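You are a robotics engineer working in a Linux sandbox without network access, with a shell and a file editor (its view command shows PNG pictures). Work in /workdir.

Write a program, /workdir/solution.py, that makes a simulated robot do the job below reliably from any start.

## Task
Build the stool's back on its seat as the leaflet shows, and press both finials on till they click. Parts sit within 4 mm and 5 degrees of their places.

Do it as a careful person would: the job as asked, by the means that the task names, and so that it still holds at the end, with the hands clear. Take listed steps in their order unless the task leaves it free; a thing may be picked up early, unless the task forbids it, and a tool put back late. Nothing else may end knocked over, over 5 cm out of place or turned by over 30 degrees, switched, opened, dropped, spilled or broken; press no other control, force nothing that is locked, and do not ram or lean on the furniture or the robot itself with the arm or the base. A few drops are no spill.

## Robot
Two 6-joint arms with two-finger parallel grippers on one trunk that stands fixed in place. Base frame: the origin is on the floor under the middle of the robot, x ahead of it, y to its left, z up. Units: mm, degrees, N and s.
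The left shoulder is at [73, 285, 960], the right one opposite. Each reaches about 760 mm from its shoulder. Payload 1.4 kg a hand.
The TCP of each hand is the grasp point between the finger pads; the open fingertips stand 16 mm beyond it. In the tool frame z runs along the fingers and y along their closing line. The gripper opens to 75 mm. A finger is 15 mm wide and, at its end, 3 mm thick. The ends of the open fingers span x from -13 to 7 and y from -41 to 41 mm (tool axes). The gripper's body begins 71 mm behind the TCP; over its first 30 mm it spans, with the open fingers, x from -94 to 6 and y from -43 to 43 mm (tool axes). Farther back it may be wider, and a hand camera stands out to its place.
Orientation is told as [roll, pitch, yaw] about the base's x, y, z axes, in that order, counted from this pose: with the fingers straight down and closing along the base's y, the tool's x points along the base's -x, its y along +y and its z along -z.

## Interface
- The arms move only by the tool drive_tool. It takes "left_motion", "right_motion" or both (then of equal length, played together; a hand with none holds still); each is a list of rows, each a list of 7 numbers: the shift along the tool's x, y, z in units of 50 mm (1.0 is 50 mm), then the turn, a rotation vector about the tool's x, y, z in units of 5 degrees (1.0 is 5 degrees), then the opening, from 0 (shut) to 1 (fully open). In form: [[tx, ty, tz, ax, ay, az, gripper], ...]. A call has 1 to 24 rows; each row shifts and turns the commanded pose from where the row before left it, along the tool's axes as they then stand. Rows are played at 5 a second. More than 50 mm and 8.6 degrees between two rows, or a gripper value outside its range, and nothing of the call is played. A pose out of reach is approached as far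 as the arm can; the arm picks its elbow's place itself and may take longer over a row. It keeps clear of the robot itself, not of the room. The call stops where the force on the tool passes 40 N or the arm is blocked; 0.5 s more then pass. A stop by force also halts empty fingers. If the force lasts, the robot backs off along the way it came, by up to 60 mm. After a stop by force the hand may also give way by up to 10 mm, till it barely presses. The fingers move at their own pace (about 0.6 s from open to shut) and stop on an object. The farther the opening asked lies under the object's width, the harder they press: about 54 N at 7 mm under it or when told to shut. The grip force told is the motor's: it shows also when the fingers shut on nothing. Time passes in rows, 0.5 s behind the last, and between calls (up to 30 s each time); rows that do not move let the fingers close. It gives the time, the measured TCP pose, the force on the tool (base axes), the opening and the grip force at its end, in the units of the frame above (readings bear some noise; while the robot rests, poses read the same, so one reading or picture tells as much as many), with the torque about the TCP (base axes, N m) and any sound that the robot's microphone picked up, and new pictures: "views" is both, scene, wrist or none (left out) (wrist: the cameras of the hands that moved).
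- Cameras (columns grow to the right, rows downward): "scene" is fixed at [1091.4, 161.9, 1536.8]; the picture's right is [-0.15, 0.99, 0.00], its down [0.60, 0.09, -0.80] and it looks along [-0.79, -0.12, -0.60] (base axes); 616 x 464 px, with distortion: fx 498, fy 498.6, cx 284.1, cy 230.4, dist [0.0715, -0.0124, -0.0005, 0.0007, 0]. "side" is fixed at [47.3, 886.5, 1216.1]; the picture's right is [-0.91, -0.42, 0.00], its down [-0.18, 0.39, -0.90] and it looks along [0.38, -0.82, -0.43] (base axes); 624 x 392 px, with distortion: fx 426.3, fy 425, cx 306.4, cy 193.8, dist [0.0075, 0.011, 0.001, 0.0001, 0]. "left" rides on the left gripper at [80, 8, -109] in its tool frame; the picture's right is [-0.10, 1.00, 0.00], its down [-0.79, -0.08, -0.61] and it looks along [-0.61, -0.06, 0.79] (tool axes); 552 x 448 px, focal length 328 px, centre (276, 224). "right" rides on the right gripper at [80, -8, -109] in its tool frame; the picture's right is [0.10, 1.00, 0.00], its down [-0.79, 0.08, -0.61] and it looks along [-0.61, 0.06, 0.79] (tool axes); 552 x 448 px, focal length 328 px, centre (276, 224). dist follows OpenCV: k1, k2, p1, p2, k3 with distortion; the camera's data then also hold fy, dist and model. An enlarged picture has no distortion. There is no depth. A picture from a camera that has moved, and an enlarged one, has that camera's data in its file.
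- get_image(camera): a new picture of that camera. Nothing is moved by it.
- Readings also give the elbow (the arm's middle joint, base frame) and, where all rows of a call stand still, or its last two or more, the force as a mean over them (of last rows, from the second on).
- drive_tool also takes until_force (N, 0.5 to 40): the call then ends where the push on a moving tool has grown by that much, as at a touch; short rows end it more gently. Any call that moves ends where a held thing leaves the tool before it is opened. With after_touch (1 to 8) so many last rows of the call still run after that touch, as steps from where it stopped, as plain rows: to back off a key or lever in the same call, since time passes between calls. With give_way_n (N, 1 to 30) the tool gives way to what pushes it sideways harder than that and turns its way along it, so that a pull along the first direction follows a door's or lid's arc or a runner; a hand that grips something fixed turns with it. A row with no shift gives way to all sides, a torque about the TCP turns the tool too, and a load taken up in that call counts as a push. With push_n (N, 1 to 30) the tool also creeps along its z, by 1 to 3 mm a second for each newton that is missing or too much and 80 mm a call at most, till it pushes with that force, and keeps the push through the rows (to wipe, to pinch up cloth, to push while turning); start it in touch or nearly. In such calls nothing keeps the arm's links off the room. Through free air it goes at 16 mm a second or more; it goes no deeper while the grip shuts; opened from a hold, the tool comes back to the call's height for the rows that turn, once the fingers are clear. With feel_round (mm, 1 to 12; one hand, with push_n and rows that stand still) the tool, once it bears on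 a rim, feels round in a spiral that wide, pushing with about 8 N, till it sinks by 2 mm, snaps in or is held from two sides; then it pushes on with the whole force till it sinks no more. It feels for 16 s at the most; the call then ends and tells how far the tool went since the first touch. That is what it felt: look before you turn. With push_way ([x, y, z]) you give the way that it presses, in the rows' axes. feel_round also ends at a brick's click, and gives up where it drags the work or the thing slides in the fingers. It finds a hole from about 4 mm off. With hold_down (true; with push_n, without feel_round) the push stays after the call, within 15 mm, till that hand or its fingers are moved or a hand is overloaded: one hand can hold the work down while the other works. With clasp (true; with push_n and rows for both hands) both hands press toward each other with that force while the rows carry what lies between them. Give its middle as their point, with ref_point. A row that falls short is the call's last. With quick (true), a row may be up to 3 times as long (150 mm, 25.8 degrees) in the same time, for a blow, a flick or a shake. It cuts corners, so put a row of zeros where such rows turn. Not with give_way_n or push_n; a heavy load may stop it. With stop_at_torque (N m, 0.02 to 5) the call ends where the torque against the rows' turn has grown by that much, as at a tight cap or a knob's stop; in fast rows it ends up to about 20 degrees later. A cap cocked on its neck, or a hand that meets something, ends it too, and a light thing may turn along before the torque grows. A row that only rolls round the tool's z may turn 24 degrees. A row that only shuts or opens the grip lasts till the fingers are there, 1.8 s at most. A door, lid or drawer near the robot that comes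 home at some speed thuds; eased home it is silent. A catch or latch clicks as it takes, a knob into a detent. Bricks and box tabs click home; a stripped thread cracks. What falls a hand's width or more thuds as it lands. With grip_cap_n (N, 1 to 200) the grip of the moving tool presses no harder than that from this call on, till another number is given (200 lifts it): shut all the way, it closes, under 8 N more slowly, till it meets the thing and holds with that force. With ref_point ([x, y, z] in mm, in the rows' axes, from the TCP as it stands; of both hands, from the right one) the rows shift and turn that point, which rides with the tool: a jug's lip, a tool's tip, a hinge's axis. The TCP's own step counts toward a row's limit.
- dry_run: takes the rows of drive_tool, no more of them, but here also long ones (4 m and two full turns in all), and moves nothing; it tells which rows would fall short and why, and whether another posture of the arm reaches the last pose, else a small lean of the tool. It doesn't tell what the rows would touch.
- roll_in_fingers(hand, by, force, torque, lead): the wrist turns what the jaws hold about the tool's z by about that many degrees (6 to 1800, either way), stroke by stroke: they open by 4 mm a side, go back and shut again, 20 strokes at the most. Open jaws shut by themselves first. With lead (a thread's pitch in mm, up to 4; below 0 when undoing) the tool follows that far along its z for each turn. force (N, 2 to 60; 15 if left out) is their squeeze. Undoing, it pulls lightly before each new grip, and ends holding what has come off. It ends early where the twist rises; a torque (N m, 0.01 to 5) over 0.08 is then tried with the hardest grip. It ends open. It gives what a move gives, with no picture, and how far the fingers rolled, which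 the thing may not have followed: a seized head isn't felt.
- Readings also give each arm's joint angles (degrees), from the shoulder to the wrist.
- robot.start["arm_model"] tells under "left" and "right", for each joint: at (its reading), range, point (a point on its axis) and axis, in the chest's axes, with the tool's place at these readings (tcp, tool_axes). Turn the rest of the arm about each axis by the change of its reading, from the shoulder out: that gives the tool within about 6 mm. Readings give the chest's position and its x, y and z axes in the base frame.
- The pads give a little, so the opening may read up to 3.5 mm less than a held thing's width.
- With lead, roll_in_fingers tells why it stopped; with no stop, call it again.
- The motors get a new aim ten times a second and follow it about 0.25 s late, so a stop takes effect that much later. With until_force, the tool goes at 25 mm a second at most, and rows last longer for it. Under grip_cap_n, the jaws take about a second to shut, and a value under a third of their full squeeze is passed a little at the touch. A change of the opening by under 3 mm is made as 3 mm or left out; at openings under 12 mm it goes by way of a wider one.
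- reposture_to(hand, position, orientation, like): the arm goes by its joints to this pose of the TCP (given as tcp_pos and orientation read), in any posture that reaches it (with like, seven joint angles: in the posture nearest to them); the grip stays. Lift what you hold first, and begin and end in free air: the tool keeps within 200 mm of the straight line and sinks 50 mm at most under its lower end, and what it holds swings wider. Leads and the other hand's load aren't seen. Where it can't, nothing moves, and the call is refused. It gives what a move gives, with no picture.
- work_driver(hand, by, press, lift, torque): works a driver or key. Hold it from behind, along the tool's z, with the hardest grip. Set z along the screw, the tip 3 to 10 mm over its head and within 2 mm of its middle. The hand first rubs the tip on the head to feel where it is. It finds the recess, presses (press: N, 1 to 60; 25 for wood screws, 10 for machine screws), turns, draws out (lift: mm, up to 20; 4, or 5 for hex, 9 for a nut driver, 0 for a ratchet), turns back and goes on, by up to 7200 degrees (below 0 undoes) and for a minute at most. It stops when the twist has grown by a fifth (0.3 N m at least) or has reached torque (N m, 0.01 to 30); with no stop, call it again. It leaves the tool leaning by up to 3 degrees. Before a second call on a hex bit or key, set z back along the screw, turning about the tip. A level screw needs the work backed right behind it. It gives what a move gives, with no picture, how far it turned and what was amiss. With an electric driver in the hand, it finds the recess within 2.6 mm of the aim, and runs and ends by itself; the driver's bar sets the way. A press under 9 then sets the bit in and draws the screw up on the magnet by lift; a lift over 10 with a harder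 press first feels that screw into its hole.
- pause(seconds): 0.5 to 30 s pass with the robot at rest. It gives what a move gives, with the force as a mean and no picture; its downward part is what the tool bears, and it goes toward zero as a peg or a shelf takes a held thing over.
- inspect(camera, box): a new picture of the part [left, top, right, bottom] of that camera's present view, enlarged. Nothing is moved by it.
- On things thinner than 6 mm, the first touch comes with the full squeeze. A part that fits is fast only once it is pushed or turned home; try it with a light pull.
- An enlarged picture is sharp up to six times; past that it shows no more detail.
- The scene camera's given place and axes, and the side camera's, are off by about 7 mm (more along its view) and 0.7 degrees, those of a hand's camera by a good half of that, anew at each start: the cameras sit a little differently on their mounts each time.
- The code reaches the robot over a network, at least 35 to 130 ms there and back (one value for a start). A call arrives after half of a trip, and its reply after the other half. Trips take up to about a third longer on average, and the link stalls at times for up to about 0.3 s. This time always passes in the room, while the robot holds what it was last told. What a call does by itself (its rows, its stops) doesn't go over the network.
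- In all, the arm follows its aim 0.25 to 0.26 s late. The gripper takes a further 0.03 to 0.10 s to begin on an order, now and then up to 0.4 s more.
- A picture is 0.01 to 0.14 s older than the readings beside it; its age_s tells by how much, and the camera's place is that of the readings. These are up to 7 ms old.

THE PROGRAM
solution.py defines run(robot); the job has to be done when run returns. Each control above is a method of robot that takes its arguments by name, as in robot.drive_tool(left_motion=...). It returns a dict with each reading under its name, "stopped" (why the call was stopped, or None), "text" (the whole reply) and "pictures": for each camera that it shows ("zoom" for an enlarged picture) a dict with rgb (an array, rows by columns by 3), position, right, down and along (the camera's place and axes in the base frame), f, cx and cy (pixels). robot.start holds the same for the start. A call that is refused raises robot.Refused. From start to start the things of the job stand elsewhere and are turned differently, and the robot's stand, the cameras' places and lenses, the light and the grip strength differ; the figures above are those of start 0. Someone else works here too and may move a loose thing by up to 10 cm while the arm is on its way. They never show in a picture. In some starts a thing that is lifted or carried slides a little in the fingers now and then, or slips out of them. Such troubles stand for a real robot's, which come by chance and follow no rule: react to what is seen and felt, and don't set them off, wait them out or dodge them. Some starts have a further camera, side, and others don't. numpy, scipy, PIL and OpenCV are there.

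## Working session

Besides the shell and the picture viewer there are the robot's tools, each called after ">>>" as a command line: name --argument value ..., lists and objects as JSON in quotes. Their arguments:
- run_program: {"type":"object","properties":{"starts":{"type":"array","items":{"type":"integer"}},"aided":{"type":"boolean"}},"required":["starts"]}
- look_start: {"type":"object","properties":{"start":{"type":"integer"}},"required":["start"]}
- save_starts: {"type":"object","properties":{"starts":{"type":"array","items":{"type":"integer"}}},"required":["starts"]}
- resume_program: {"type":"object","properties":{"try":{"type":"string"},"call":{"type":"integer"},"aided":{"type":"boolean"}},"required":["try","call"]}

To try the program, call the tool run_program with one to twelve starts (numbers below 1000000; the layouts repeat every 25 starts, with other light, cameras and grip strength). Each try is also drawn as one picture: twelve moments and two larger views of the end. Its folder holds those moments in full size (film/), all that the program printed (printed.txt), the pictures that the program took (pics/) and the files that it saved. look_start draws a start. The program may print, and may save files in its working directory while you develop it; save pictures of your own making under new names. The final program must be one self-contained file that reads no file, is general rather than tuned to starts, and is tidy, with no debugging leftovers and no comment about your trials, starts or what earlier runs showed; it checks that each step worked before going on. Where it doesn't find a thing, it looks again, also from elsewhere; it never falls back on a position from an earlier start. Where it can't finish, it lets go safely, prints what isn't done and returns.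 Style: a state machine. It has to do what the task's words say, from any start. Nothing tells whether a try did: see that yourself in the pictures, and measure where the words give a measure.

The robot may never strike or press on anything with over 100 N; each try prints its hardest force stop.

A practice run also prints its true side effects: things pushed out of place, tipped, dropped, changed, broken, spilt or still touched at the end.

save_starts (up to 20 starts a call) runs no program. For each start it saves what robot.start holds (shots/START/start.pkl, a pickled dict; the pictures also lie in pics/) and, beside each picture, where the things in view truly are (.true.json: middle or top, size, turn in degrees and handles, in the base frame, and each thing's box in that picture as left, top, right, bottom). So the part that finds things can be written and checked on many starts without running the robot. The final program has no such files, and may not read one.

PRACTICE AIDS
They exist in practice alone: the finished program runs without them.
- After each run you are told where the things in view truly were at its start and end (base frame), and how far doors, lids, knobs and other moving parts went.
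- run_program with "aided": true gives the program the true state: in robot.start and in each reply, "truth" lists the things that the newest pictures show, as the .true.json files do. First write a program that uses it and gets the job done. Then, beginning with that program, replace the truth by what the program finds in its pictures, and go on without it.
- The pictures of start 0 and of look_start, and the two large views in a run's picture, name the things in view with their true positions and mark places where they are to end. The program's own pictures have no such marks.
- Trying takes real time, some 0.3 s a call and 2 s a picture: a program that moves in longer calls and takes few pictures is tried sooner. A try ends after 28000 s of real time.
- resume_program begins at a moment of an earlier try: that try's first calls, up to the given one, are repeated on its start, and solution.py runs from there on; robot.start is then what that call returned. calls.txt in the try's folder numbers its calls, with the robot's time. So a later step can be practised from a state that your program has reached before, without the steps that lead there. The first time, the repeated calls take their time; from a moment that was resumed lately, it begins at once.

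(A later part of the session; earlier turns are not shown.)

```bash
cd /workdir && cat src/b_see.py src/c_parts.py
```

```text
# ---------------------------------------------------------------------------------------- pictures

HOLE_ANGLES = (np.arange(8) - 3.5) * 19.571
HOLES = 132.0 * heading(HOLE_ANGLES)
HOLE_RADII = np.array([9.0] + [6.3] * 6 + [9.0])
HOLE_SHADOWS = HOLES - 0.6 * UP   # the dark disc of a hole lies a little under its rim
FOCAL, PICTURE = 328.5, np.array([552, 448])
HUES = {"pale": (32, 62, 80, 88), "glossy": (32, 62, 95, 110),  # hues at which a tint's likeness rises and fades
        "brown": (22, 31, 52, 64), "red": (-20, -10, 25, 32)}


def eye_pose(eye, target, roll, above):
    """A hand camera's pose that shows the target in the part of the picture that the fingers leave free."""
    along = unit(target - eye)
    right = unit(np.cross(UP, along))
    axes = np.stack([right, np.cross(along, right), along], -1)
    return frame(eye, axes=axes) @ spun(roll) @ frame(turn=np.multiply.outer(above, [-1, 0, 0]))


def rays(camera, points):
    """Where points lie in a camera's view, as tangents."""
    local = (points - place(camera)[..., None, :]) @ camera[..., :3, :3]
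    return local[..., :2] / np.maximum(local[..., 2:], 1.0)


def hue_and_strength(rgb):
    logs = np.log(rgb + 4)
    a, b = logs[..., 0] - logs[..., 1], logs[..., 1] - logs[..., 2]
    return np.degrees(np.arctan2(b, a)), np.hypot(a, b)


class View:
    """A picture of a hand camera, with the readings at which it was taken."""

    def __init__(self, arm, picture, space, ignore=()):
        self.arm, self.play, self.space, self.ignore = arm, arm.play, space, ignore
        self.screens = [each.screen() for each in space.arms]
        self.joints = arm.joints_at(picture_pose(picture) @ inverse(arm.mount))
        if np.isnan(self.joints).any():
            self.joints = arm.joints
        self.rgb = np.asarray(picture["rgb"])
        self.focal, self.centre = picture["f"], np.array([picture["cx"], picture["cy"]]) - 0.5
        self.jitter, self.correction = np.zeros(len(ERROR_SPREAD)), np.eye(4)

    @property
    def camera(self):
        tool = self.arm.pose_at(self.joints, self.play, self.arm.error + self.jitter)
        return self.correction @ tool @ self.arm.lens()

    def pixels(self, points):
        return rays(self.camera, points) * self.focal + self.centre

    def frames(self, points):
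        pixels = self.pixels(points)
        return ((pixels > 2) & (pixels < np.subtract(self.rgb.shape[1::-1], 3))).all(-1)

    def shows(self, points):
        return self.frames(points) & self.space.in_sight(place(self.camera), points, self.screens, self.ignore)

    def sample(self, image, pixels):
        count = pixels.size // 2
        grid = np.zeros((count // 512 + 1, 512, 2), np.float32)
        grid.reshape(-1, 2)[:count] = pixels.reshape(-1, 2)
        values = cv2.remap(image, grid, None, cv2.INTER_LINEAR, borderMode=cv2.BORDER_CONSTANT)
        return values.reshape((-1,) + image.shape[2:])[:count].reshape(pixels.shape[:-1] + image.shape[2:])

    @lru_cache(maxsize=4)
    def layer(self, tint):
        """The picture's colours, and as a fourth channel how well they fit wood or paint of this tint."""
        rgb = cv2.GaussianBlur(self.rgb.astype(np.float32), (0, 0), 0.7) / self.arm.white.astype(np.float32)
        hues, strength = hue_and_strength(rgb)
        hues = np.where(self.rgb[..., 0] > 248, np.minimum(hues, 72), hues)
        if tint == "glossy":  # the camera washes out what is bright
            strength *= np.interp(rgb[..., 0], [130, 200], [1, 2.5])
        likeness = np.interp(hues, HUES[tint], [0, 1, 1, 0]) * np.interp(strength, [0.17, 0.28], [0, 1])
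        likeness *= np.interp(rgb[..., 0] - rgb[..., 2], [8, 18], [0, 1])
        if tint == "glossy":
            likeness = np.maximum(likeness, np.interp(rgb[..., 1], [185, 205], [0, 1]))
        return np.dstack([rgb, likeness]).astype(np.float32)

    def plan(self, image, low, high, height, step):
        """A level plane as the picture shows it, and the points of that plane."""
        x, y = np.meshgrid(np.arange(low[0], high[0], step), np.arange(low[1], high[1], step), indexing="ij")
        points = np.stack([x, y, np.full(x.shape, height)], -1)
        return self.sample(image, self.pixels(points)), points

    def dark_discs(self, low, high, step=0.5):
        """Points of the seat's plane at which a round hole shows."""
        red = self.rgb[..., 0].astype(np.float32)
        red = cv2.GaussianBlur(red, (0, 0), 0.5 * max(1, self.focal / FOCAL))
        plan, points = self.plan(red + 1, low, high, HOLE_SHADOWS[0, 2], step)
        found = []
        for radius in np.unique(HOLE_RADII):
            half = int((radius + 3.5) / step)
            distance = np.hypot(*np.mgrid[-half:half + 1, -half:half + 1]) * step
            disc = np.clip((distance - radius) / 1.5 + 0.5, 0, 1).astype(np.float32)
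            match = cv2.matchTemplate(plan, disc, cv2.TM_CCOEFF_NORMED)
            for i, j in np.argwhere((match > 0.8) & (match == cv2.dilate(match, np.ones((9, 9)))))[:200]:
                patch, peak = plan[i:i + 2 * half + 1, j:j + 2 * half + 1], match[i - 1:i + 2, j - 1:j + 2]
                rim = patch[disc == 1]
                if peak.size < 9 or patch.min() < 0.5 or patch[disc == 0].mean() > 0.62 * rim.mean() or rim.mean() < 25:
                    continue
                slope = np.array([peak[2, 1] - peak[0, 1], peak[1, 2] - peak[1, 0], 0]) / 2
                bend = 2 * peak[1, 1] - np.array([peak[2, 1] + peak[0, 1], peak[1, 2] + peak[1, 0], 0]) + 1e-6
                found.append((peak[1, 1], points[i + half, j + half] + step * slope / bend))
        discs = []
        for _, point in sorted(found, key=lambda pair: -pair[0]):
            discs += [point] if all(norm(point - other) > 10 for other in discs) else []
        return np.array(discs).reshape(-1, 3)


# ------------------------------------------------------------------------------------- calibration

class Sighting:
    """The holes that one view showed; it outlives the picture."""

    def __init__(self, view):
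        self.joints, self.play = view.joints, view.play
        self.holes, self.seen = np.arange(8), np.zeros((8, 2))
        self.noise = 0.25 / view.focal + 0.12 / norm(HOLES - place(view.camera))

    def linear(self, arm):
        """The holes' predicted rays, their slopes by the arm's errors, and their own scatter."""
        errors = arm.error + np.vstack([np.zeros(len(arm.error)), 0.01 * np.eye(len(arm.error))])
        cameras = arm.pose_at(self.joints, self.play, errors) @ arm.lens(errors)
        predicted = rays(cameras, HOLE_SHADOWS[self.holes]).reshape(len(errors), -1)
        slopes = (predicted[1:] - predicted[0]).T / 0.01
        scatter = slopes * VIEW_SPREAD ** 2 @ slopes.T + np.diag(np.repeat(self.noise[self.holes], 2) ** 2)
        return predicted[0], slopes, scatter


def match_holes(predicted, covariance, seen):
    """Pairs holes with seen discs so that as many as possible agree with one another."""
    best = 0, {}
    for seed in [(hole, disc) for hole in range(len(predicted) // 2) for disc in range(len(seen))]:
        mean, spread, pairs, worth = predicted, covariance, {}, 0
        while len(pairs) < len(predicted) // 2:
            blocks = np.array([spread[k:k + 2, k:k + 2] for k in range(0, len(mean), 2)]) + 1e-12 * np.eye(2)
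            misses = seen - mean.reshape(-1, 1, 2)
            costs = np.einsum("hdi,hij,hdj->hd", misses, np.linalg.inv(blocks), misses)
            costs[list(pairs)], costs[:, list(pairs.values())] = np.inf, np.inf
            doubt = costs + np.linalg.slogdet(blocks)[1][:, None]
            hole, disc = np.unravel_index(np.where(costs < 16, doubt, np.inf).argmin(), costs.shape) if pairs else seed
            if not costs[hole, disc] < 16:
                break
            gain = spread[:, 2 * hole:2 * hole + 2] @ np.linalg.inv(blocks[hole])
            mean, spread = mean + gain @ misses[hole, disc], spread - gain @ spread[2 * hole:2 * hole + 2]
            pairs[hole], worth = disc, worth + 17 - costs[hole, disc]
        best = max(best, (worth, pairs), key=lambda pair: pair[0])
    return best[1]


def calibrate(arm, rounds=2):
    """Fits the arm's errors to all of its sightings."""
    for _ in range(rounds):
        knowledge, pull = np.diag(arm.spread ** -2.0), (arm.expected - arm.error) / arm.spread ** 2
        for sighting in arm.sightings:
            predicted, slopes, scatter = sighting.linear(arm)
            weighted = np.linalg.solve(scatter, slopes).T
            knowledge, pull = knowledge + weighted @ slopes, pull + weighted @ (sighting.seen.ravel() - predicted)
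        arm.doubt = np.linalg.inv(knowledge)
        arm.error = arm.error + arm.doubt @ pull


def register(view, holes=range(8), least=2):
    """Ties a view to the open holes that it shows, and returns their numbers."""
    arm, sighting = view.arm, Sighting(view)
    reach = 25 if len(arm.sightings) > 2 else 90
    seen = rays(view.camera, view.dark_discs(HOLES.min(0) - reach, HOLES.max(0) + reach))
    sighting.holes = np.array(holes, int)
    if min(len(seen), len(sighting.holes)) < least:
        return []
    predicted, slopes, scatter = sighting.linear(arm)
    rough = 3 if arm.sightings else 30
    pairs = match_holes(predicted, 2 * slopes @ arm.doubt @ slopes.T + rough * scatter, seen)
    if len(pairs) < least:
        return []
    sighting.holes, sighting.seen = sighting.holes[list(pairs)], seen[list(pairs.values())]
    arm.sightings.append(sighting)
    calibrate(arm, 1 if len(arm.sightings) > 5 else 3)
    predicted, slopes, scatter = sighting.linear(arm)
    view.jitter = VIEW_SPREAD ** 2 * (slopes.T @ np.linalg.solve(scatter, sighting.seen.ravel() - predicted))
    return list(sighting.holes)


def find_arc(view):
    """The shift and turn of the arc of holes in a view whose frame is still a guess, or None."""
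    discs = view.dark_discs((-260, -380), (420, 380), step=1.0)
    best = 0, None
    for yaw in range(-40, 41, 4):
        pattern = apply(spun(yaw), HOLES)
        for shift in (discs[:, None] - pattern).reshape(-1, 3):
            misses = norm((pattern + shift)[:, None] - discs).min(1)
            best = max(best, (np.exp(-(misses / 20) ** 2).sum() - abs(yaw) / 60, frame(shift) @ spun(yaw)),
                       key=lambda pair: pair[0])
    return best[1] if best[0] > 5.5 else None


def find_fingertips(views):
    """The camera's shift on the tool, from views of the open fingertips in front of the seat; or None."""
    arm = views[0].arm
    warmth = np.max([view.rgb / arm.white @ [1, 0, -1] for view in views], 0).astype(np.float32)
    warmth = cv2.GaussianBlur(warmth, (0, 0), 0.6)
    tips = FINGERTIP + np.outer([-1, 1], [0, arm.width / 2 + 1.5, 0])
    sights = []
    for left, top in (rays(arm.mount, tips) * FOCAL + views[0].centre - [28, 32]).astype(int):
        patch = cv2.resize(warmth[top:top + 64, left:left + 56], None, fx=4, fy=4, interpolation=cv2.INTER_CUBIC)
        dark = patch < (np.median(patch[:40]) + np.percentile(patch[150:], 12)) / 2
        count, labels = cv2.connectedComponents(dark.astype(np.uint8))
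        finger = dark & (labels == np.bincount(labels[-1][dark[-1]], minlength=count).argmax())
        row = finger.any(1).argmax()
        if not 0 < row < 215 or not 11 < finger[row + 40].sum() / 4 < 21:
            return None
        pixel = [left + (np.nonzero(finger[row + 4:row + 16])[1].mean() + 0.5) / 4 - 0.5, top + row / 4 - 0.5]
        sights.append(arm.mount[:3, :3] @ np.r_[(pixel - views[0].centre) / FOCAL, 1])
    sights = np.array(sights)
    depths, misfit = np.linalg.lstsq(np.c_[-sights[0], sights[1]], tips[1] - tips[0], rcond=None)[:2]
    return (tips - sights * depths[:, None]).mean(0) - place(arm.mount) if misfit[0] < 6 else None


def table_white(views):
    """The colour of the grey table top beside the seat, scaled to a mean of one."""
    ring = np.concatenate([radius * heading(np.arange(-100, 101, 3)) + TABLE * UP for radius in (195, 215, 235)])
    colours = np.vstack([view.sample(view.rgb, view.pixels(ring[None]))[0] for view in views]).astype(float)
    colours = colours[(colours.min(1) > 50) & (colours.max(1) < 250) & (hue_and_strength(colours)[1] < 0.38)]
    return np.median(colours / colours.mean(1, keepdims=True), 0) if len(colours) > 20 else np.ones(3)


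# ------------------------------------------------------------------------------------------- parts

class Part:
    """A kind of part. Its shape is points on its edges, each with the normals of the two faces that meet there."""

    def __init__(self, name, tint, edges, balls):
        self.name, self.tint, self.edges, self.balls = name, tint, np.array(edges, float), np.array(balls, float)
        self.middle = self.balls[:, :3].mean(0)
        self.turned, self.width = False, 0.0
        self.light_grip = 200                 # the grip in which it is lowered into place
        self.lying = np.eye(4)                # its pose when it lies on a top with its middle over the origin
        self.probes = np.zeros((0, 7))        # centre, radius and direction of slices, for a quick search
        self.grasps = np.zeros((0, 4, 4))     # tool poses in the part's frame
        self.grasp_costs, self.last_grasp_costs = np.zeros(0), np.zeros(0)

    def outline(self, eye):
        """The edge points on the outline as seen from eye (in the part's frame), and their outward normals."""
        points, *faces = np.moveaxis(self.edges, 1, 0)
        first, second = ((normals * (eye - points)).sum(1) for normals in faces)
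        normals = faces[0] * abs(second)[:, None] + faces[1] * abs(first)[:, None]
        points, normals = points[first * second < 0], unit(normals[first * second < 0])
        if self is FINIAL:  # its collar may be in line with its ball
            free = norm(np.cross(self.middle - points, unit(eye - points))) > 13.8
            points, normals = points[free], normals[free]
        return points, normals

    def lay(self, pitch, height):
        turned = frame(turn=[0, pitch, 0])
        self.lying = frame(-at(turned, self.middle) * [1, 1, 0] + height * UP) @ turned

    def allow(self, grasps, costs, last_costs):
        """Keeps the grasps in which the part is clear of the palm and the camera."""
        body = moved_balls(grasps, hand_balls(self.width)[2 * len(FINGER_SHAPE):])
        clear = (ball_distance(body[..., :3], [self.balls]) - body[..., 3]).min(-1) > 0
        self.grasps, self.grasp_costs, self.last_grasp_costs = grasps[clear], costs[clear], last_costs[clear]

    def twins(self, pose, rolls=(0,)):
        """The poses that look the same as this one and are worth trying for a grasp."""
        if not self.turned:
            return pose[None]
        if lean(pose) < 35:
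            return pose @ spun(np.arange(0, 360, 7.5))
        return pose @ spun(bearing(pose[2, :3]) + np.add.outer([0, 180], rolls).ravel())


def combinations(*choices):
    return [grid.ravel() for grid in np.meshgrid(*choices)]
< truncated lines 278-358 >
...51, 5), [90, -90], np.arange(-20, 46, 5))
    part.allow(hand_pose(132 * heading(angles) + 20 * UP, angles + ways, tilts), (angles / 25) ** 2, (tilts / 40) ** 2)
    return part


def joined(pieces):
    """Parts in their places, as one shape."""
    edges = [part.edges @ pose[:3, :3].T + np.outer([1, 0, 0], place(pose)) for part, pose in pieces]
    return Part("group", pieces[0][0].tint, np.vstack(edges), np.vstack([moved_balls(pose, part.balls) for part, pose in pieces]))


SPINDLE = make_peg("spindle", [(0, 6), (24, 6), (52, 8.5), (68, 8.5), (144, 5), (158, 5), (164, 2.75)], 17, 64)
POST = make_peg("post", [(0, 8), (20, 8), (20, 12), (36, 12), (42.5, 9.5), (59, 12), (88, 12), (134, 9.5), (142, 13),
                         (150, 13), (150, 8), (180, 8), (183, 6.5), (183, 5), (191, 5), (194, 3.5)], 24, 72)
FINIAL, RAIL = make_finial(), make_rail()
PIN = turned_part("pin", [(0, 8), (3, 6.5), (3, 5), (11, 5), (14, 3.5)], 1.0)  # what the rail leaves free of a post
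WORK_AREA = np.array([[-230.0, -610], [350, 600]])
RACK_TOP, RACK_FLOOR, RACK_RIM = -3.0, -23.0, 25.0
PLAIN, SURE, CERTAIN = 0.35, 0.55, 0.8  # shares of its outline at which a part counts as seen


def edge_scores(view, part, poses, points, normals, reach):
    """How well the picture shows an edge of this part at each point, for each pose; and where it is too dark."""
    local = (inverse(view.camera) @ poses).astype(np.float32)
    spots = apply(local, points.astype(np.float32))
    turned = normals.astype(np.float32) @ local[:, :3, :3].transpose(0, 2, 1)
    tangents = spots[..., :2] / np.maximum(spots[..., 2:], 1)
    pixels, outward = tangents * view.focal + view.centre, unit(turned[..., :2] - tangents * turned[..., 2:])
    deep, inner, outer, far = (view.sample(view.layer(part.tint), pixels + way * outward)
                               for way in (-reach - 1.5, -reach, reach, reach + 1.5))
    step = np.log((inner[..., :3] + 12) / (outer[..., :3] + 12))
    mean = step.mean(-1, keepdims=True)
    contrast = np.sqrt(0.3 * mean[..., 0] ** 2 + 1.5 * ((step - mean) ** 2).sum(-1))
    fading = np.clip((deep[..., 3] - far[..., 3]) / 0.3, -1, 1)
    scores = np.minimum(deep[..., 3] / 0.3, 1) * (0.7 * contrast / (contrast + 0.15) + 0.3 * fading)
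    dark = (deep[..., 0] < 45) & (deep[..., 3] < 0.15)
    return np.where(dark, 0.25, scores), dark


def fit(part, views, pose, spread, about=None, rounds=20):
    """The pose near this one whose outline the views show best, and the share of the outline that they show.

    spread is the doubt in shift and turn along the axes of the frame about.
    """
    about = frame(at(pose, part.middle)) if about is None else about
    spread = np.array(spread, float)

    def posed(changes):
        return about @ frame(changes[:, :3] * spread[:3], changes[:, 3:] * spread[3:]) @ inverse(about) @ pose

    def outlines(best):
        for view in views:
            points, normals = part.outline(place(inverse(best) @ view.camera))
            shown = view.shows(apply(best, points))
            if shown.sum() > 5:
                yield view, points[shown], normals[shown]

    def ranked(changes, shown, reach):
        poses, worth = posed(changes), -0.25 * (changes ** 2).sum(1)
        for view, points, normals in shown:
            worth += edge_scores(view, part, poses, points, normals, reach)[0].sum(1)
        return changes[np.argsort(-worth)]

    trials = np.vstack([np.zeros(6), 1.2 * CHANCE.normal(size=(60 * rounds, 6))]) * (spread > 0)
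    lines = (np.eye(6)[spread > 0, None] * np.linspace(-1, 1, 17)[:, None] ** 3).reshape(-1, 6) * 2
    for number, reach in enumerate(np.geomspace(3.5, 1.0, rounds)):
        if number % 4 == 0:
            shown = list(outlines(posed(trials[:1])[0]))
        elite = ranked(trials, shown, reach)[:max(12, 40 - 2 * number)]
        a, b, c = elite[CHANCE.integers(len(elite), size=(3, 110))]
        noise = CHANCE.normal(size=a.shape) * (CHANCE.random(a.shape) < 0.35) * 0.6 * 0.85 ** number * (spread > 0)
        trials = np.vstack([elite, a + CHANCE.uniform(0, 0.9, (len(a), 1)) * (b - c) + noise]
                           + [elite[0] + lines] * (number % 3 == 1))
    best = posed(trials[:4].mean(0)[None])
    results = [edge_scores(view, part, best, points, normals, 1.5) for view, points, normals in outlines(best[0])]
    good = sum((scores > 0.38).sum() for scores, _ in results)
    return best[0], good / (sum((1 - 0.7 * dark).sum() for _, dark in results) + 5)


def peaks(image, least, apart):
    """The local maxima of an image that reach least, highest first."""
    tops = np.argwhere((image >= least) & (image == cv2.dilate(image, np.ones((apart, apart)))))
    return [tuple(top) for top in tops[np.argsort(-image[tuple(tops.T)])]]


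def find_pegs(views, low, high):
    """The spindles and posts that stand in the rack between two corners, as part and pose."""
    columns = []
    for height in np.arange(12, 130, 13):
        plans = [view.plan(view.layer("pale"), low, high, height, 2.0) for view in views]
        pale = [np.where(plan[..., 0] < 40, 0.5, np.minimum(plan[..., 3] / 0.6, 1)) for plan, _ in plans]
        columns.append(np.prod(np.array(pale) + 0.05, 0) ** (1.5 / len(views)))
    standing, points = cv2.GaussianBlur(np.mean(columns, 0).astype(np.float32), (0, 0), 1.5), plans[0][1]
    feet = [frame(np.r_[points[spot][:2], RACK_FLOOR]) for spot in peaks(standing, 0.5, 19)[:14]]
    pegs = []
    for part, count, least in ((POST, 2, SURE), (SPINDLE, 6, PLAIN)):
        fits = [fit(part, views, foot, [3, 3, 1, 0.8, 0.8, 0], rounds=10) for foot in feet]
        best = [k for k in np.argsort([-quality for _, quality in fits])[:count] if fits[k][1] > least]
        pegs += [(part, frame(np.r_[at(fits[k][0], part.middle)[:2], RACK_FLOOR])) for k in best]
        feet = [foot for k, foot in enumerate(feet) if k not in best]
    return pegs


def find_red_blocks(views, low, high, step=3.0):
    """The corners of the red things on the table (the rack and the seat's stops), the largest first."""
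    votes = []
    for view in views:
        (red, points), (pale, _) = (view.plan(view.layer(tint), low, high, -9.0, step) for tint in ("red", "pale"))
        votes.append(np.where((red[..., 3] < 0.5) & ((red[..., 0] < 75) | (pale[..., 3] > 0.5)), 0, 2 * red[..., 3] - 1))
    red = cv2.GaussianBlur(np.sum(votes, 0).astype(np.float32), (0, 0), 1.0) > 0.4
    _, _, stats, _ = cv2.connectedComponentsWithStats(cv2.morphologyEx(red.astype(np.uint8), cv2.MORPH_OPEN, np.ones((3, 3))))
    return [(points[top, left, :2], points[top + rows - 1, left + columns - 1, :2])
            for left, top, columns, rows, area in sorted(stats[1:], key=lambda row: -row[4]) if area * step ** 2 > 300]


def share_shown(part, view, pose):
    if not view.frames(at(pose, part.middle)[None])[0]:
        return 0.0
    return view.shows(apply(pose, part.outline(place(inverse(pose) @ view.camera))[0][::3])).mean()


def likely_poses(part, view, low, high):
    """Poses in which the part might lie on a top between two corners, and how well their slices match the view."""
    step = 8.0 if part is RAIL else 4.0
    x, y = combinations(np.arange(low[0], high[0], step), np.arange(low[1], high[1], step))
    spots = np.c_[x, y, 0 * x]
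    spots[:, 2] = view.space.ground(spots)
    turns = spun(np.arange(0, 360, 360 if part is FINIAL else 8)) @ part.lying
    eye, (red, _, _, likeness) = place(view.camera), cv2.split(view.layer(part.tint))
    if part.turned:
        likeness *= np.clip(4 * (red / (cv2.blur(red, (61, 61)) + 1) - 0.7), 0, 1)
    for ball in [ball for name, balls in view.space.things.items() if name not in view.ignore for ball in balls]:
        if view.frames(ball[None, :3])[0]:
            radius = (ball[3] + 5) * view.focal / norm(ball[:3] - eye) + 2
            cv2.circle(likeness, view.pixels(ball[None, :3])[0].astype(int).tolist(), int(radius), 0, -1)
    core = apply(turns, part.probes[[len(part.probes) // 2], :3])[:, 0]
    likely = np.nonzero(view.sample(likeness, view.pixels(spots + core[:, None])) > 0.3)
    poses, scores = frame(spots[likely[1]]) @ turns[likely[0]], []
    for some in np.array_split(poses, len(poses) // 2000 + 1):
        centres = apply(some, part.probes[:, :3])
        across = unit(np.cross(part.probes[:, 4:] @ some[:, :3, :3].transpose(0, 2, 1), centres - eye))
        inner, outer = (view.sample(likeness, view.pixels(centres + across * reach[:, None]))
                        for reach in (0.5 * part.probes[:, 3], part.probes[:, 3] + 5))
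        scores.append(np.minimum(inner - outer, 0.5).mean(1))
    scores = np.concatenate(scores)
    poses, scores = poses[scores > 0.05], scores[scores > 0.05]
    free = view.space.gap(moved_balls(poses, part.balls), view.ignore) > -8
    return poses[free], scores[free]


def find_lying(part, views, low, high):
    """Poses in which the views agree that this part lies on a top, with their quality, the best first."""
    tables = [likely_poses(part, view, low, high) for view in views]
    middles = [at(poses, part.middle) for poses, _ in tables]
    guesses = []
    for (poses, scores), own in zip(tables, middles):
        left = scores.copy()
        for _ in range(5):
            if left.max(initial=0) < 0.15:
                break
            pose, middle = poses[left.argmax()], own[left.argmax()]
            left[norm(own - middle) < 25] = 0
            opinions = [(others[norm(theirs - middle) < 14].max(initial=0), norm(place(view.camera) - middle), view)
                        for view, (_, others), theirs in zip(views, tables, middles) if share_shown(part, view, pose) > 0.7]
            if opinions:
                support = sum(score for score, _, _ in opinions) / (len(opinions) + 0.3)
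                guesses.append((support, pose, max(opinions, key=lambda opinion: opinion[0] - opinion[1] / 2000)[2]))
    found = []
    for support, pose, view in sorted(guesses, key=lambda guess: -guess[0]):
        if support > 0.12 and len(found) < 4 and all(norm(at(pose, part.middle) - at(other, part.middle)) > 25 for other, _ in found):
            found.append(settle(part, [view], pose, rounds=10))
    return sorted((pair for pair in found if pair[1] > SURE), key=lambda pair: -pair[1])


def settle(part, views, pose, rounds=20):
    """Fits a part that rests near this pose. It has no quality off the bench, mostly hidden or inside another thing."""
    pose, quality = fit_resting(part, views, pose, rounds)
    middle, balls, view = at(pose, part.middle)[:2], moved_balls(pose, part.balls), views[0]
    others = [thing for name, thing in view.space.things.items() if name not in view.ignore and part.turned]
    return pose, quality * ((WORK_AREA[0] < middle).all() and (middle < WORK_AREA[1]).all()
                            and max(share_shown(part, view, pose) for view in views) > 0.5
                            and (ball_distance(balls[:, :3], others) - balls[:, 3]).min() > -7)


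def fit_resting(part, views, pose, rounds):
    """A peg may lie either way round; with two views, a peg or the rail may also lean on something."""
    middle, leaning = at(pose, part.middle), len(views) > 1
    about = frame(middle) @ spun(bearing(pose[:3, 2]))
    if part is FINIAL:
        return fit_finial(views, pose, rounds)
    if part is RAIL:
        return fit(part, views, pose, [6, 6, 1, 0.3, 0.3, 7], frame(place(pose)), rounds + 4)
    if lean(pose) < 35:
        return fit(part, views, pose, [3, 3, 2, 1, 1, 0], rounds=rounds)
    return max((fit(part, views, about @ spun(yaw) @ inverse(about) @ pose, [8, 4, 2 + 6 * leaning, 0, 1.5 + 5 * leaning, 5],
                    about, rounds) for yaw in (0, 180)), key=lambda trial: trial[1])


POSTURES = np.concatenate([spun(np.linspace(0, 360, int(30 * np.sin(np.radians(tilt))) + 1, endpoint=False))
                           @ frame(turn=[0, tilt, 0]) for tilt in np.r_[0, np.linspace(79, 180, 8)]])


def match_postures(view, middle, reach=16, half=28):
    """How well the view shows a finial in each of the POSTURES near middle, and where its ball then is."""
    eye = place(view.camera)
    axes = eye_pose(eye, middle, 0, 0)[:3, :3]
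    offsets = np.stack(np.meshgrid(*[np.arange(-half - reach, half + reach + 1.0)] * 2), -1)
    points = middle + offsets @ axes[:, :2].T
    red, _, _, likeness = cv2.split(view.sample(view.layer(FINIAL.tint), view.pixels(points)))
    shown = view.shows(points[::3, ::3].reshape(-1, 3)).reshape(len(points[::3]), -1).astype(np.float32)
    telling = cv2.resize(shown, red.shape) * np.clip((red - 30) / 25, 0, 1)
    wood, light = np.clip((likeness - 0.58) / 0.2, -1, 1) * telling - 0.15, np.log(red + 12)

    def shape(pose, rings, angles=np.arange(0, 360, 20)):
        """The filled outline of rings round the finial's axis, each given by its height and radius."""
        rim = np.vstack([height * UP + radius * heading(angles) - FINIAL.middle for height, radius in rings])
        rim = rim @ pose[:3, :3].T @ axes
        rim = cv2.convexHull((16 * (rim[:, :2] / (1 + rim[:, 2:] / norm(middle - eye)) + half)).astype(np.int32))
        return cv2.fillConvexPoly(np.zeros((2 * half + 1,) * 2, np.uint8), rim, 255, cv2.LINE_AA, 4) / np.float32(255)

    def mean_light(mask):
        return cv2.matchTemplate(light, mask / mask.sum(), cv2.TM_CCORR)

    ball = np.clip(15.3 - norm(offsets[reach:-reach, reach:-reach]), 0, 1).astype(np.float32)
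    scores, middles = [], []
    for pose in POSTURES:
        match = cv2.matchTemplate(wood, np.maximum(ball, shape(pose, [(0, 10.5), (4, 10.5), (11, 8.5)])), cv2.TM_CCORR)
        facing = pose[:3, 2] @ axes[:, 2] - 0.2
        if facing > 0:  # then its bore shows, darker than all sides of its underside
            sides = [mean_light(shape(pose, [(0, 7), (0, 9)], side + np.array([-25, 0, 25]))) for side in (0, 90, 180, 270)]
            match += 80 * facing * np.clip((np.min(sides, 0) - mean_light(shape(pose, [(0, 3.5)]))) / 0.2 - 0.5, -1, 1)
        row, column = np.unravel_index(match.argmax(), match.shape)
        scores.append(match.max())
        middles.append(points[row + half, column + half])
    return np.array(scores), np.array(middles)


def fit_finial(views, pose, rounds):
    """A finial stands or lies, and may rarely rest on its ball; it may have rolled since it had this pose."""
    middle, tilts = at(pose, FINIAL.middle), lean(POSTURES)
    matches = [match_postures(view, middle) for view in views]
    best = np.argmax(sum(scores for scores, _ in matches) - 25 * (tilts > 80))
    height = middle[2] + 7 * (int(tilts[best] < 35) - int(lean(pose) < 35))
    fits = []
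    for view, (_, middles) in zip(views, matches):
        sight = middles[best] - place(view.camera)
        spot = middles[best] + sight * (height - middles[best, 2]) / sight[2]
        fits.append(fit(FINIAL, [view], frame(spot) @ POSTURES[best] @ frame(-FINIAL.middle), [1.2, 1.2, 0, 0, 0, 3], rounds=rounds))
    return max(fits, key=lambda pair: pair[1])
```

```bash
cd /workdir && sed -n 45,135p src/c_parts.py; cat src/d_bench.py src/e_plan.py
```

```text
        return pose @ spun(bearing(pose[2, :3]) + np.add.outer([0, 180], rolls).ravel())


def combinations(*choices):
    return [grid.ravel() for grid in np.meshgrid(*choices)]


def turned_part(name, profile, spacing):
    """A part turned on a lathe, from its heights and radii; the origin is the middle of its lower end."""
    profile = np.array(profile, float)
    corners = np.vstack([[0, 0], profile, [profile[-1, 0], 0]])
    faces = unit(np.diff(corners, axis=0)) * [1, -1]

    def normal(face, angle):
        return face[0] * heading(angle) + face[1] * UP

    edges = []
    for start, end, face in zip(corners[:-1], corners[1:], faces):
        count = round(norm(end - start) / spacing) * (face[0] > 0.3)
        for height, radius in start + np.outer((np.arange(count) + 0.5) / max(count, 1), end - start):
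            edges += [(radius * heading(a) + height * UP, normal(face, a - 5), normal(face, a + 5))
                      for a in np.arange(0, 360, 10)]
    for (height, radius), below, above in zip(profile, faces[:-1], faces[1:]):
        if below[0] * above[1] > below[1] * above[0]:
            edges += [(radius * heading(a) + height * UP, normal(below, a), normal(above, a))
                      for a in np.linspace(0, 360, int(2 * np.pi * radius / 1.5), endpoint=False)]
    widest = profile[:, 1].max()
    heights = np.linspace(profile[0, 1], profile[-1, 0] - profile[-1, 1], int(profile[-1, 0] / widest) + 1)
    balls = [[0, 0, height, np.interp(height + np.array([-4, 0, 4]), *profile.T).max()] for height in heights]
    part = Part(name, "pale", edges, balls)
    part.turned = True
    return part


def make_peg(name, profile, width, belly):
    part = turned_part(name, profile, 4.5)
    part.width, part.light_grip = width, 4
    part.lay(90, width / 2)
    part.probes = np.array([np.r_[ball, way * UP] for ball in part.balls[::2] for way in (1, -1)])
    heights, depths, tilts = combinations([belly, belly + 30], [0, 9], np.arange(-86, 87, 4))
    costs = (heights > belly) * 3.0 + depths / 4
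    part.allow(hand_pose(np.outer(heights, UP), 0, tilts) @ frame(np.outer(-depths, UP)), costs,
               np.where((tilts > 45) & (tilts < 80), ((tilts - 56) / 7) ** 2, np.inf))
    return part


def make_finial():
    ball = [(22 - 15 * np.cos(angle), 15 * np.sin(angle)) for angle in np.radians(np.arange(40, 175, 12))]
    part = turned_part("finial", [(0, 11), (4, 11), (8, 8.5)] + ball, 3.0)
    part.tint = "glossy"
    part.width, part.middle, part.balls = 30.0, 22 * UP, np.array([[0, 0, 22, 15], [0, 0, 7, 10.0]])
    part.lay(79, 10.8)
    part.probes = np.array([np.r_[part.balls[0], way] for way in np.vstack([heading(np.arange(0, 360, 45)), UP, -UP])])
    across, last = np.arange(-45, 126, 5), np.arange(0, 41, 5)
    styles = np.array([(-34, 4), (-24, 4), (-10, 4), (5, 4), (20, 4), (35, 4), (45, 4), (43, 9), (46, 9), (49, 9), (44, 12), (46, 12)])
    yaws, numbers = combinations(np.arange(0, 360, 12), range(len(styles)))
    tilts, depths = styles[numbers].T
    askew = inverse(part.lying) @ hand_pose(15 * UP, yaws, tilts) @ frame(np.outer(-depths, UP))
    part.allow(np.vstack([hand_pose(part.middle, 0, np.r_[last, across]) @ frame(-4 * UP), askew]),
               np.r_[0 * last, 0 * across, depths / 2 + 8 * np.sin(np.radians(yaws)) ** 2],
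               np.r_[((last - 10) / 12) ** 2, np.full(len(across) + len(yaws), np.inf)])
    return part


def make_rail(inner=117.0, outer=147.0, span=75.0, height=32.0):
    """The origin is the middle of its arc, level with its underside."""
    edges, levels = [], np.arange(2, height, 4)
    for radius, out in ((inner, -1), (outer, 1)):
        for a in np.linspace(-span, span, 51):
            edges += [(radius * heading(a) + z * UP, out * heading(a), up * UP) for z, up in ((0, -1), (height, 1))]
            edges += [(radius * heading(a) + z * UP, out * heading(a - 1.5), out * heading(a + 1.5))
                      for z in levels if out > 0]
    for a in (-span, span):
        end = heading(a + np.sign(a) * 90)
        edges += [(radius * heading(a) + z * UP, end, up * UP)
                  for radius in np.arange(inner + 2, outer, 3) for z, up in ((0, -1), (height, 1))]
        edges += [(radius * heading(a) + z * UP, end, out * heading(a))
                  for radius, out in ((inner, -1), (outer, 1)) for z in np.arange(1.5, height, 3)]
    angles = np.linspace(6 - span, span - 6, 19)
    part = Part("rail", "brown", edges, np.c_[132 * heading(angles) + height / 2 * UP, np.full(19, 18.0)])
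    part.width, part.middle = outer - inner, np.array([88.6, 0, height / 2])
    part.lay(0, 0)
    ends = [np.r_[ball[:3], 16, way * unit(ball[:3] * [1, 1, 0])] for ball in part.balls[[0, -1]] for way in (1, -1)]
    sides = [np.r_[ball[:3], 20, heading(a + way)] for ball, a in zip(part.balls, angles) for way in (90, -90)]
    part.probes = np.array(2 * ends + sides + 2 * ends)
    angles, ways, tilts = combinations(np.arange(-50, 51, 5), [90, -90], np.arange(-20, 46, 5))
    part.allow(hand_pose(132 * heading(angles) + 20 * UP, angles + ways, tilts), (angles / 25) ** 2, (tilts / 40) ** 2)
    return part


def joined(pieces):


# ------------------------------------------------------------------------------------------- bench

ARC_MIDDLE = np.array([95.0, 0, 0])
PARKED = np.array([-12.0, -12, 100, 62, 90, 0])
FIXTURES = {
    "table": box([-600, -1200, TABLE - 100], [900, 1200, TABLE]),
    "seat": box([-146, -161, TABLE], [30, 161, 0], 25),
    "seat's round": box([-161, -161, TABLE], [161, 161, 0], 161),
    "leaflet": box([212, 110, TABLE], [500, 560, 240]),
}


class Bench:
    """The two arms, their cameras and what is known to stand round them."""

    def __init__(self, robot):
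        self.robot = robot
        self.arms = self.left, self.right = Arm(robot, "left"), Arm(robot, "right")
        self.space = Space(self.arms)
        self.space.boxes["unseen"] = box([-600, -1200, TABLE - 100], [900, 1200, 165])

    def other(self, arm):
        return self.right if arm is self.left else self.left

    def nearest_first(self, point):
        return sorted(self.arms, key=lambda arm: norm(arm.foot - point))

    def picture(self, arm, around=None, ignore=()):
        """A new view; with around, enlarged to show those points."""
        if around is None:
            picture = self.robot.get_image(camera=arm.name)["pictures"][arm.name]
        else:
            pixels = rays(arm.pose @ arm.lens(), around) * FOCAL + PICTURE / 2
            size = PICTURE * np.clip(((np.ptp(pixels, axis=0) + 50) / PICTURE).max(), 0.25, 1)
            low = np.clip((pixels.min(0) + pixels.max(0) - size) / 2, 0, PICTURE - size)
            picture = self.robot.inspect(camera=arm.name, box=[int(edge) for edge in (*low, *low + size)])["pictures"]["zoom"]
        return View(arm, picture, self.space, ignore)

    def park(self, arm):
        if abs(arm.joints - PARKED).max() > 5:
            arm.sweep(self.space.route(arm, PARKED))

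    def travel(self, arm, pose):
        """Takes the hand to a pose; the other arm makes way first where it has to."""
        goal, other = arm.solve(pose), self.other(arm)
        if room(goal) < 1:
            raise Trouble(f"the {arm.name} arm cannot reach the place")
        balls = arm.balls(np.linspace(arm.joints, goal, 12)[4:])
        if (ball_distance(balls[..., :3], [other.balls(other.joints)], 100.0) - balls[..., 3]).min() < 45:
            self.park(other)
        try:
            waypoints = self.space.route(arm, goal)
        except Trouble:
            self.park(other)
            waypoints = self.space.route(arm, goal)
        arm.sweep(waypoints)

    def go_look(self, arm, target, azimuth, elevation, distance, roll=0.0, above=16.0, see=None, ignore=()):
        """Brings the camera near the wanted place, where it is free and sees the points see; False if it cannot."""
        changes = CHANCE.normal(size=(400, 5)) * np.linspace(0, 1.8, 400)[:, None]
        wanted = np.array([azimuth, elevation, distance, roll, above])
        azimuth, elevation, distance, roll, above = (wanted + changes * [14, 7, 0.12 * distance, 12, 2.0]).T
        elevation = np.radians(np.minimum(elevation, 86))[:, None]
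        eyes = target + distance[:, None] * (np.cos(elevation) * heading(azimuth) + np.sin(elevation) * UP)
        joints = arm.solve(eye_pose(eyes, target, roll, above) @ inverse(arm.lens()))
        good = np.flatnonzero(room(joints) > 7)
        good = good[self.space.clearance(arm, joints[good]) > 25][:150]
        costs = (changes[good] ** 2).sum(1)
        if see is not None and len(good):
            costs -= 60 * self.space.in_sight(eyes[good], see, [self.other(arm).screen()], ignore).mean(1)
        for goal in joints[good[np.argsort(costs)][:3]]:
            try:
                waypoints = self.space.route(arm, goal)
            except Trouble:
                continue
            arm.sweep(waypoints)
            return True
        return False

    def look_down(self, target, turn=0.0, elevation=60, distance=330, **options):
        """A view of a point by the nearer arm that can take one, from that arm's side turned by turn; or None."""
        for arm, scale in product(self.nearest_first(target), (1, 1.35)):
            other = self.other(arm)
            if norm((place(other.pose) - target)[:2]) < 260:
                self.park(other)
            arm.opening = FULL_OPENING
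            if self.go_look(arm, target, bearing(arm.foot - target) + arm.side * turn, elevation, scale * distance, **options):
                return self.picture(arm, ignore=options.get("ignore", ()))
        return None

    def find_seat(self):
        """Finds the arc of holes and makes it the frame of all places."""
        arm = self.left
        for target in [(70, 0, 0), (70, 140, 0), (70, -140, 0), (200, 0, 0), (-30, 0, 0)]:
            if not self.go_look(arm, np.array(target, float), 170, 53, 420):
                continue
            view = self.picture(arm)
            arc = find_arc(view)
            if arc is None:
                continue
            for each in self.arms:
                each.expected[SHIFT] = at(inverse(arc), SHOULDERS[each.name] - FIRST_LOOK)
                each.expected[0] = -each.side * turn_of(arc)[2]
                each.spread[0], each.spread[SHIFT] = 5, 35
                each.error, each.doubt = each.expected.copy(), np.diag(each.spread ** 2)
            if register(view, least=6):
                self.space.boxes = dict(FIXTURES)
                self.space.boxes["unseen left"] = box([-200, 230, TABLE], [900, 1200, 120])
                self.space.boxes["unseen right"] = box([-200, -1200, TABLE], [900, -215, 175])
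                return view
            for each in self.arms:
                each.error[SHIFT], each.error[0] = SHOULDERS[each.name] - FIRST_LOOK, 0
        raise Trouble("the seat's holes were not found")

    def learn_arm(self, arm):
        """Looks at the holes from several sides, to learn the arm's errors and the camera's place and tint."""
        home, views = bearing(arm.foot - ARC_MIDDLE), []
        for azimuth, elevation, distance, roll in [
                (0, 55, 380, 0), (-28, 45, 330, 25), (25, 40, 330, -25), (0, 55, 290, 35), (-8, 22, 260, 0),
                (-35, 30, 270, -20), (15, 50, 300, 0), (-15, 35, 300, 10), (0, 45, 350, -15)]:
            if len(views) < 5 and self.go_look(arm, ARC_MIDDLE, home + arm.side * azimuth, elevation, distance, roll):
                view = self.picture(arm)
                views += [view] if register(view, least=5) else []
        if len(views) < 4:
            raise Trouble(f"the {arm.name} arm's errors could not be learnt")
        arm.white, close_views = table_white(views), []
        for azimuth in (0, 20, -20, 35):
            if self.go_look(arm, np.zeros(3), home + azimuth, 48, 250, above=6):
                close_views.append(self.picture(arm))
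                shift = find_fingertips(close_views)
                if shift is not None:
                    arm.expected[LENS_SHIFT], arm.spread[LENS_SHIFT] = shift, [0.7, 0.4, 0.9]
                    calibrate(arm, 3)
                    register(close_views[-1])
                    arm.learnt = True
                    return views + close_views
        raise Trouble(f"the {arm.name} fingertips were not found")

    def survey(self, views):
        """Maps the rack and the seat's stops and adds to the views; returns the pegs in the rack as part and pose."""
        for x, y, elevation in [(20, 350, 58), (-110, -340, 74), (40, -340, 60), (220, -300, 54)]:
            views += filter(None, [self.look_down(np.array([x, y, TABLE]), 0, elevation, 450, above=19)])
        blocks = find_red_blocks(views, *WORK_AREA)
        if not blocks or (blocks[0][1] - blocks[0][0]).min() < 90:
            raise Trouble("the rack was not found")
        middle, rack_views = np.r_[np.mean(blocks[0], 0), 40], []
        for turn in (-15, 35, -52):
            rack_views += filter(None, [self.look_down(middle, turn, 50, 400, above=17)])
        if len(rack_views) < 2:
            raise Trouble("the rack could not be looked at")
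        views += rack_views
        for number, (low, high) in enumerate(find_red_blocks(views, *WORK_AREA)):
            self.space.boxes[f"block {number}"] = box([*low, TABLE], [*high, -12 if number else RACK_TOP])
        low, high, _ = self.space.boxes["block 0"]
        pegs = find_pegs(rack_views, low - 10, high + 10)
        feet = np.array([place(pose)[:2] for _, pose in pegs])
        if len(pegs) > 5:  # they tell the rack's place better than its outline does
            self.space.boxes["block 0"] = box([*feet.min(0) - RACK_RIM, TABLE], [*feet.max(0) + RACK_RIM, RACK_TOP])
        return pegs


# ---------------------------------------------------------------------------------------- planning

SPARE = 26.0      # how much wider than a part the fingers open
LIFT = 45.0


class Goal:
    """A place in the finished back.

    Its part first meets the others at entry above it; the points marks must be in line by then. The mates
    are shapes that stand in place before it, each with the doubt about its pose.
    """

    def __init__(self, name, part, origin, entry, tolerance=1.2, marks=((0, 0, 0),), mates=()):
        self.name, self.part, self.pose = name, part, frame(origin)
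        self.entry, self.tolerance, self.marks, self.mates = entry, tolerance, np.array(marks, float), mates

    def holds(self, pose):
        """Whether a part with this pose sits in this place."""
        misses = apply(pose, self.marks) - apply(self.pose, self.marks)
        return norm(misses[:, :2]).max() < 9 and abs(misses[:, 2].mean()) < 3.8 and lean(pose) < 4.5


POST_HOLES = {"left": 7, "right": 0}
PEG_GOALS = {hole: Goal(f"spindle {hole}", SPINDLE, HOLES[hole] - 20 * UP, 20) for hole in range(6, 0, -1)}
PEG_GOALS.update({hole: Goal(f"{side} post", POST, HOLES[hole] - 20 * UP, 20) for side, hole in POST_HOLES.items()})
ALL_PEGS = joined([(goal.part, goal.pose) for goal in PEG_GOALS.values()])
RAIL_GOAL = Goal("rail", RAIL, 130 * UP, 44, 2.2, HOLES[[0, 7]], [(ALL_PEGS, [2, 2, 1.5, 0.25, 0.25, 0.25])])
FINIAL_GOALS = [Goal(f"{side} finial", FINIAL, HOLES[hole] + 162 * UP, 12,
                     mates=[(ALL_PEGS, [2, 2, 0.8, 0.25, 0.25, 0.25]),
                            (joined([(PIN, frame(HOLES[hole] + 160 * UP))]), [1.5, 1.5, 0.5, 0, 0, 0])])
                for side, hole in POST_HOLES.items()]
GOALS = [*PEG_GOALS.values(), RAIL_GOAL, *FINIAL_GOALS]
BUILT_BACK = {goal.name: moved_balls(goal.pose, goal.part.balls) for goal in GOALS if goal.part is not FINIAL}


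class Piece:
    """One of the parts on the bench, where it was last seen."""

    def __init__(self, name, part, pose):
        self.name, self.part, self.pose = name, part, pose
        self.fresh = False    # whether it has been seen closely since the last move
        self.guessed = False  # whether only a search has shown it so far

    @property
    def racked(self):
        return self.part in (SPINDLE, POST) and lean(self.pose) < 35 and norm(place(self.pose)) > 170


class Move:
    """One carry: an arm takes a piece with the hand at a pose and brings it to a stop or, with none, to the goal."""

    def __init__(self, cost, piece, goal, arm, hand, grasp, stop):
        self.cost, self.piece, self.goal, self.arm, self.stop = cost, piece, goal, arm, stop
        self.hand, self.grasp, self.failures = hand, grasp, 0


class Planner:
    """Chooses arms and grasps, and stops at which a part is put down and taken anew."""

    STOP_COST = 14.0

    def __init__(self, space):
        self.space = space

    def rate(self, arm, piece, poses, grasps, rise=LIFT):
        """For each pose of the piece and each grasp, the cost (infinite where it cannot be done) and the hand's pose."""
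        twins = [piece.part.twins(pose, (0, -12, 12) if len(poses) == 1 else (0,)) for pose in poses]
        hands = np.concatenate(twins)[:, None] @ grasps
        able = (abs(hands[..., 2, 1]) < 0.35) & (hands[..., 2, 2] < 0.1)
        joints = arm.solve(np.array([hands[able], frame(rise * UP) @ hands[able], hands[able] @ frame([0, 0, -BACK_OFF])]))
        rooms, gaps = room(joints).min(0), np.full(able.sum(), -99.0)
        gaps[rooms > 4] = self.space.clearance(arm, joints[:, rooms > 4], piece.part.width + SPARE,
                                               ignore=[piece.name, "left", "right"], laden=False).min(0)
        strain = ((joints[0, :, 4] - 90) / 40) ** 2 + ((20 - rooms).clip(0) / 6) ** 2 + ((14 - gaps).clip(0) / 4) ** 2
        strain += norm(place(hands[able]) - arm.foot) / 200 + 40 * (gaps < 2)
        for pose in arm.shunned:
            alike = (hands[able][:, :3, :3] * pose[:3, :3]).sum((1, 2)) > 1 + 2 * np.cos(np.radians(22))
            strain += 10 * alike * (norm(place(hands[able]) - place(pose)) < 35)
        costs = np.full(able.shape, np.inf)
        costs[able] = np.where(gaps > -6, strain + (hands[able][:, 2, 1] / 0.2) ** 2, np.inf)
        ends = np.cumsum([len(each) for each in twins])
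        best = np.array([first + costs[first:last].argmin(0) for first, last in zip(np.r_[0, ends], ends)])
        return costs[best, np.arange(len(grasps))], hands[best, np.arange(len(grasps))]

    def stops(self, piece):
        """Free places to put the piece down, and their costs: the rail beside the seat, the others on it."""
        part = piece.part
        if part is RAIL:
            x, y, yaws = combinations([-20, 15, 50], np.sign(at(piece.pose, part.middle)[1]) * np.array([335, 375]), range(0, 360, 15))
        elif part is FINIAL:
            x, y, yaws = combinations([-112, -70], [-105, -35, 35, 105], range(0, 360, 20))
        else:
            x, y, yaws = combinations([-40], [-55, 0, 55], range(0, 360, 20))
        poses = frame(np.c_[x, y, 0 * x + TABLE * (part is RAIL)]) @ spun(yaws) @ part.lying
        if part is FINIAL:
            poses = np.vstack([poses, frame(np.c_[x, y, 0 * x][yaws == 0])])
        gaps = self.space.gap(moved_balls(poses, part.balls), [piece.name])
        costs = ((45 - gaps).clip(0) / 15) ** 2 + (part is FINIAL) * (place(poses)[:, 0] + 120) / 25
        return poses[gaps > 18], costs[gaps > 18]

    def best_move(self, piece, goal, with_stops):
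        """The first move of the cheapest way to the goal; its cost is infinite where there is none."""
        part, arms, tables = piece.part, self.space.arms, []
        later = Planner(self.space.supposing(self.space.things | BUILT_BACK)) if part is FINIAL else self
        stops, stop_costs = later.stops(piece) if with_stops else (np.zeros((0, 4, 4)), np.zeros(0))
        for arm in arms:
            first, hands = self.rate(arm, piece, [piece.pose], part.grasps)
            last = later.rate(arm, piece, [goal.pose], part.grasps, goal.entry + 25)[0] + part.last_grasp_costs
            worth_trying = np.union1d(*(np.argsort(costs[0] + part.grasp_costs)[:30] for costs in (first, last)))
            if part.turned:
                worth_trying = np.union1d(worth_trying, np.flatnonzero(part.grasp_costs < 2.5))
            between = np.full((len(stops), len(part.grasps)), np.inf)
            if len(stops):
                between[:, worth_trying] = later.rate(arm, piece, stops, part.grasps[worth_trying])[0]
            taking = np.vstack([first, between]) + part.grasp_costs
            if part is FINIAL:  # it goes on its pin only after standing upright, which leaves no doubt about its axis
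                taking[np.ix_(lean(np.array([piece.pose, *stops])) > 35, np.isfinite(part.last_grasp_costs))] = np.inf
            tables.append((taking, np.vstack([between, last]), hands[0]))
        to_go = np.r_[np.full(len(stops), np.inf), 0]
        for _ in range(3):
            onward = [(taking[1:] + (putting + to_go[:, None]).min(0)).min(1) for taking, putting, _ in tables]
            to_go[:-1] = np.min(onward, 0) + stop_costs + self.STOP_COST
        totals = np.array([taking[0] + putting + to_go[:, None] for taking, putting, _ in tables])
        which, stop, grasp = np.unravel_index(totals.argmin(), totals.shape)
        return Move(totals.min(), piece, goal, arms[which], tables[which][2][grasp], part.grasps[grasp], [*stops, None][stop])

    def plan(self, pieces, goals):
        """The best next move for any of these pieces and goals, or None."""
        for with_stops, limit in ((False, 24), (True, np.inf)):
            move = min((self.best_move(piece, goal, with_stops) for piece in pieces for goal in goals), key=lambda move: move.cost)
            if move.cost < limit:
                return move
        return None

    def ease(self, piece):
        return min((self.rate(arm, piece, [piece.pose], piece.part.grasps)[0] + piece.part.grasp_costs).min()
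                   for arm in self.space.arms)

    def gets_shut_in(self, piece):
        """Whether the piece is easier to take now than with the rack empty and the back built."""
        return self.ease(piece) + 1.5 < Planner(self.space.supposing(BUILT_BACK)).ease(piece)
```

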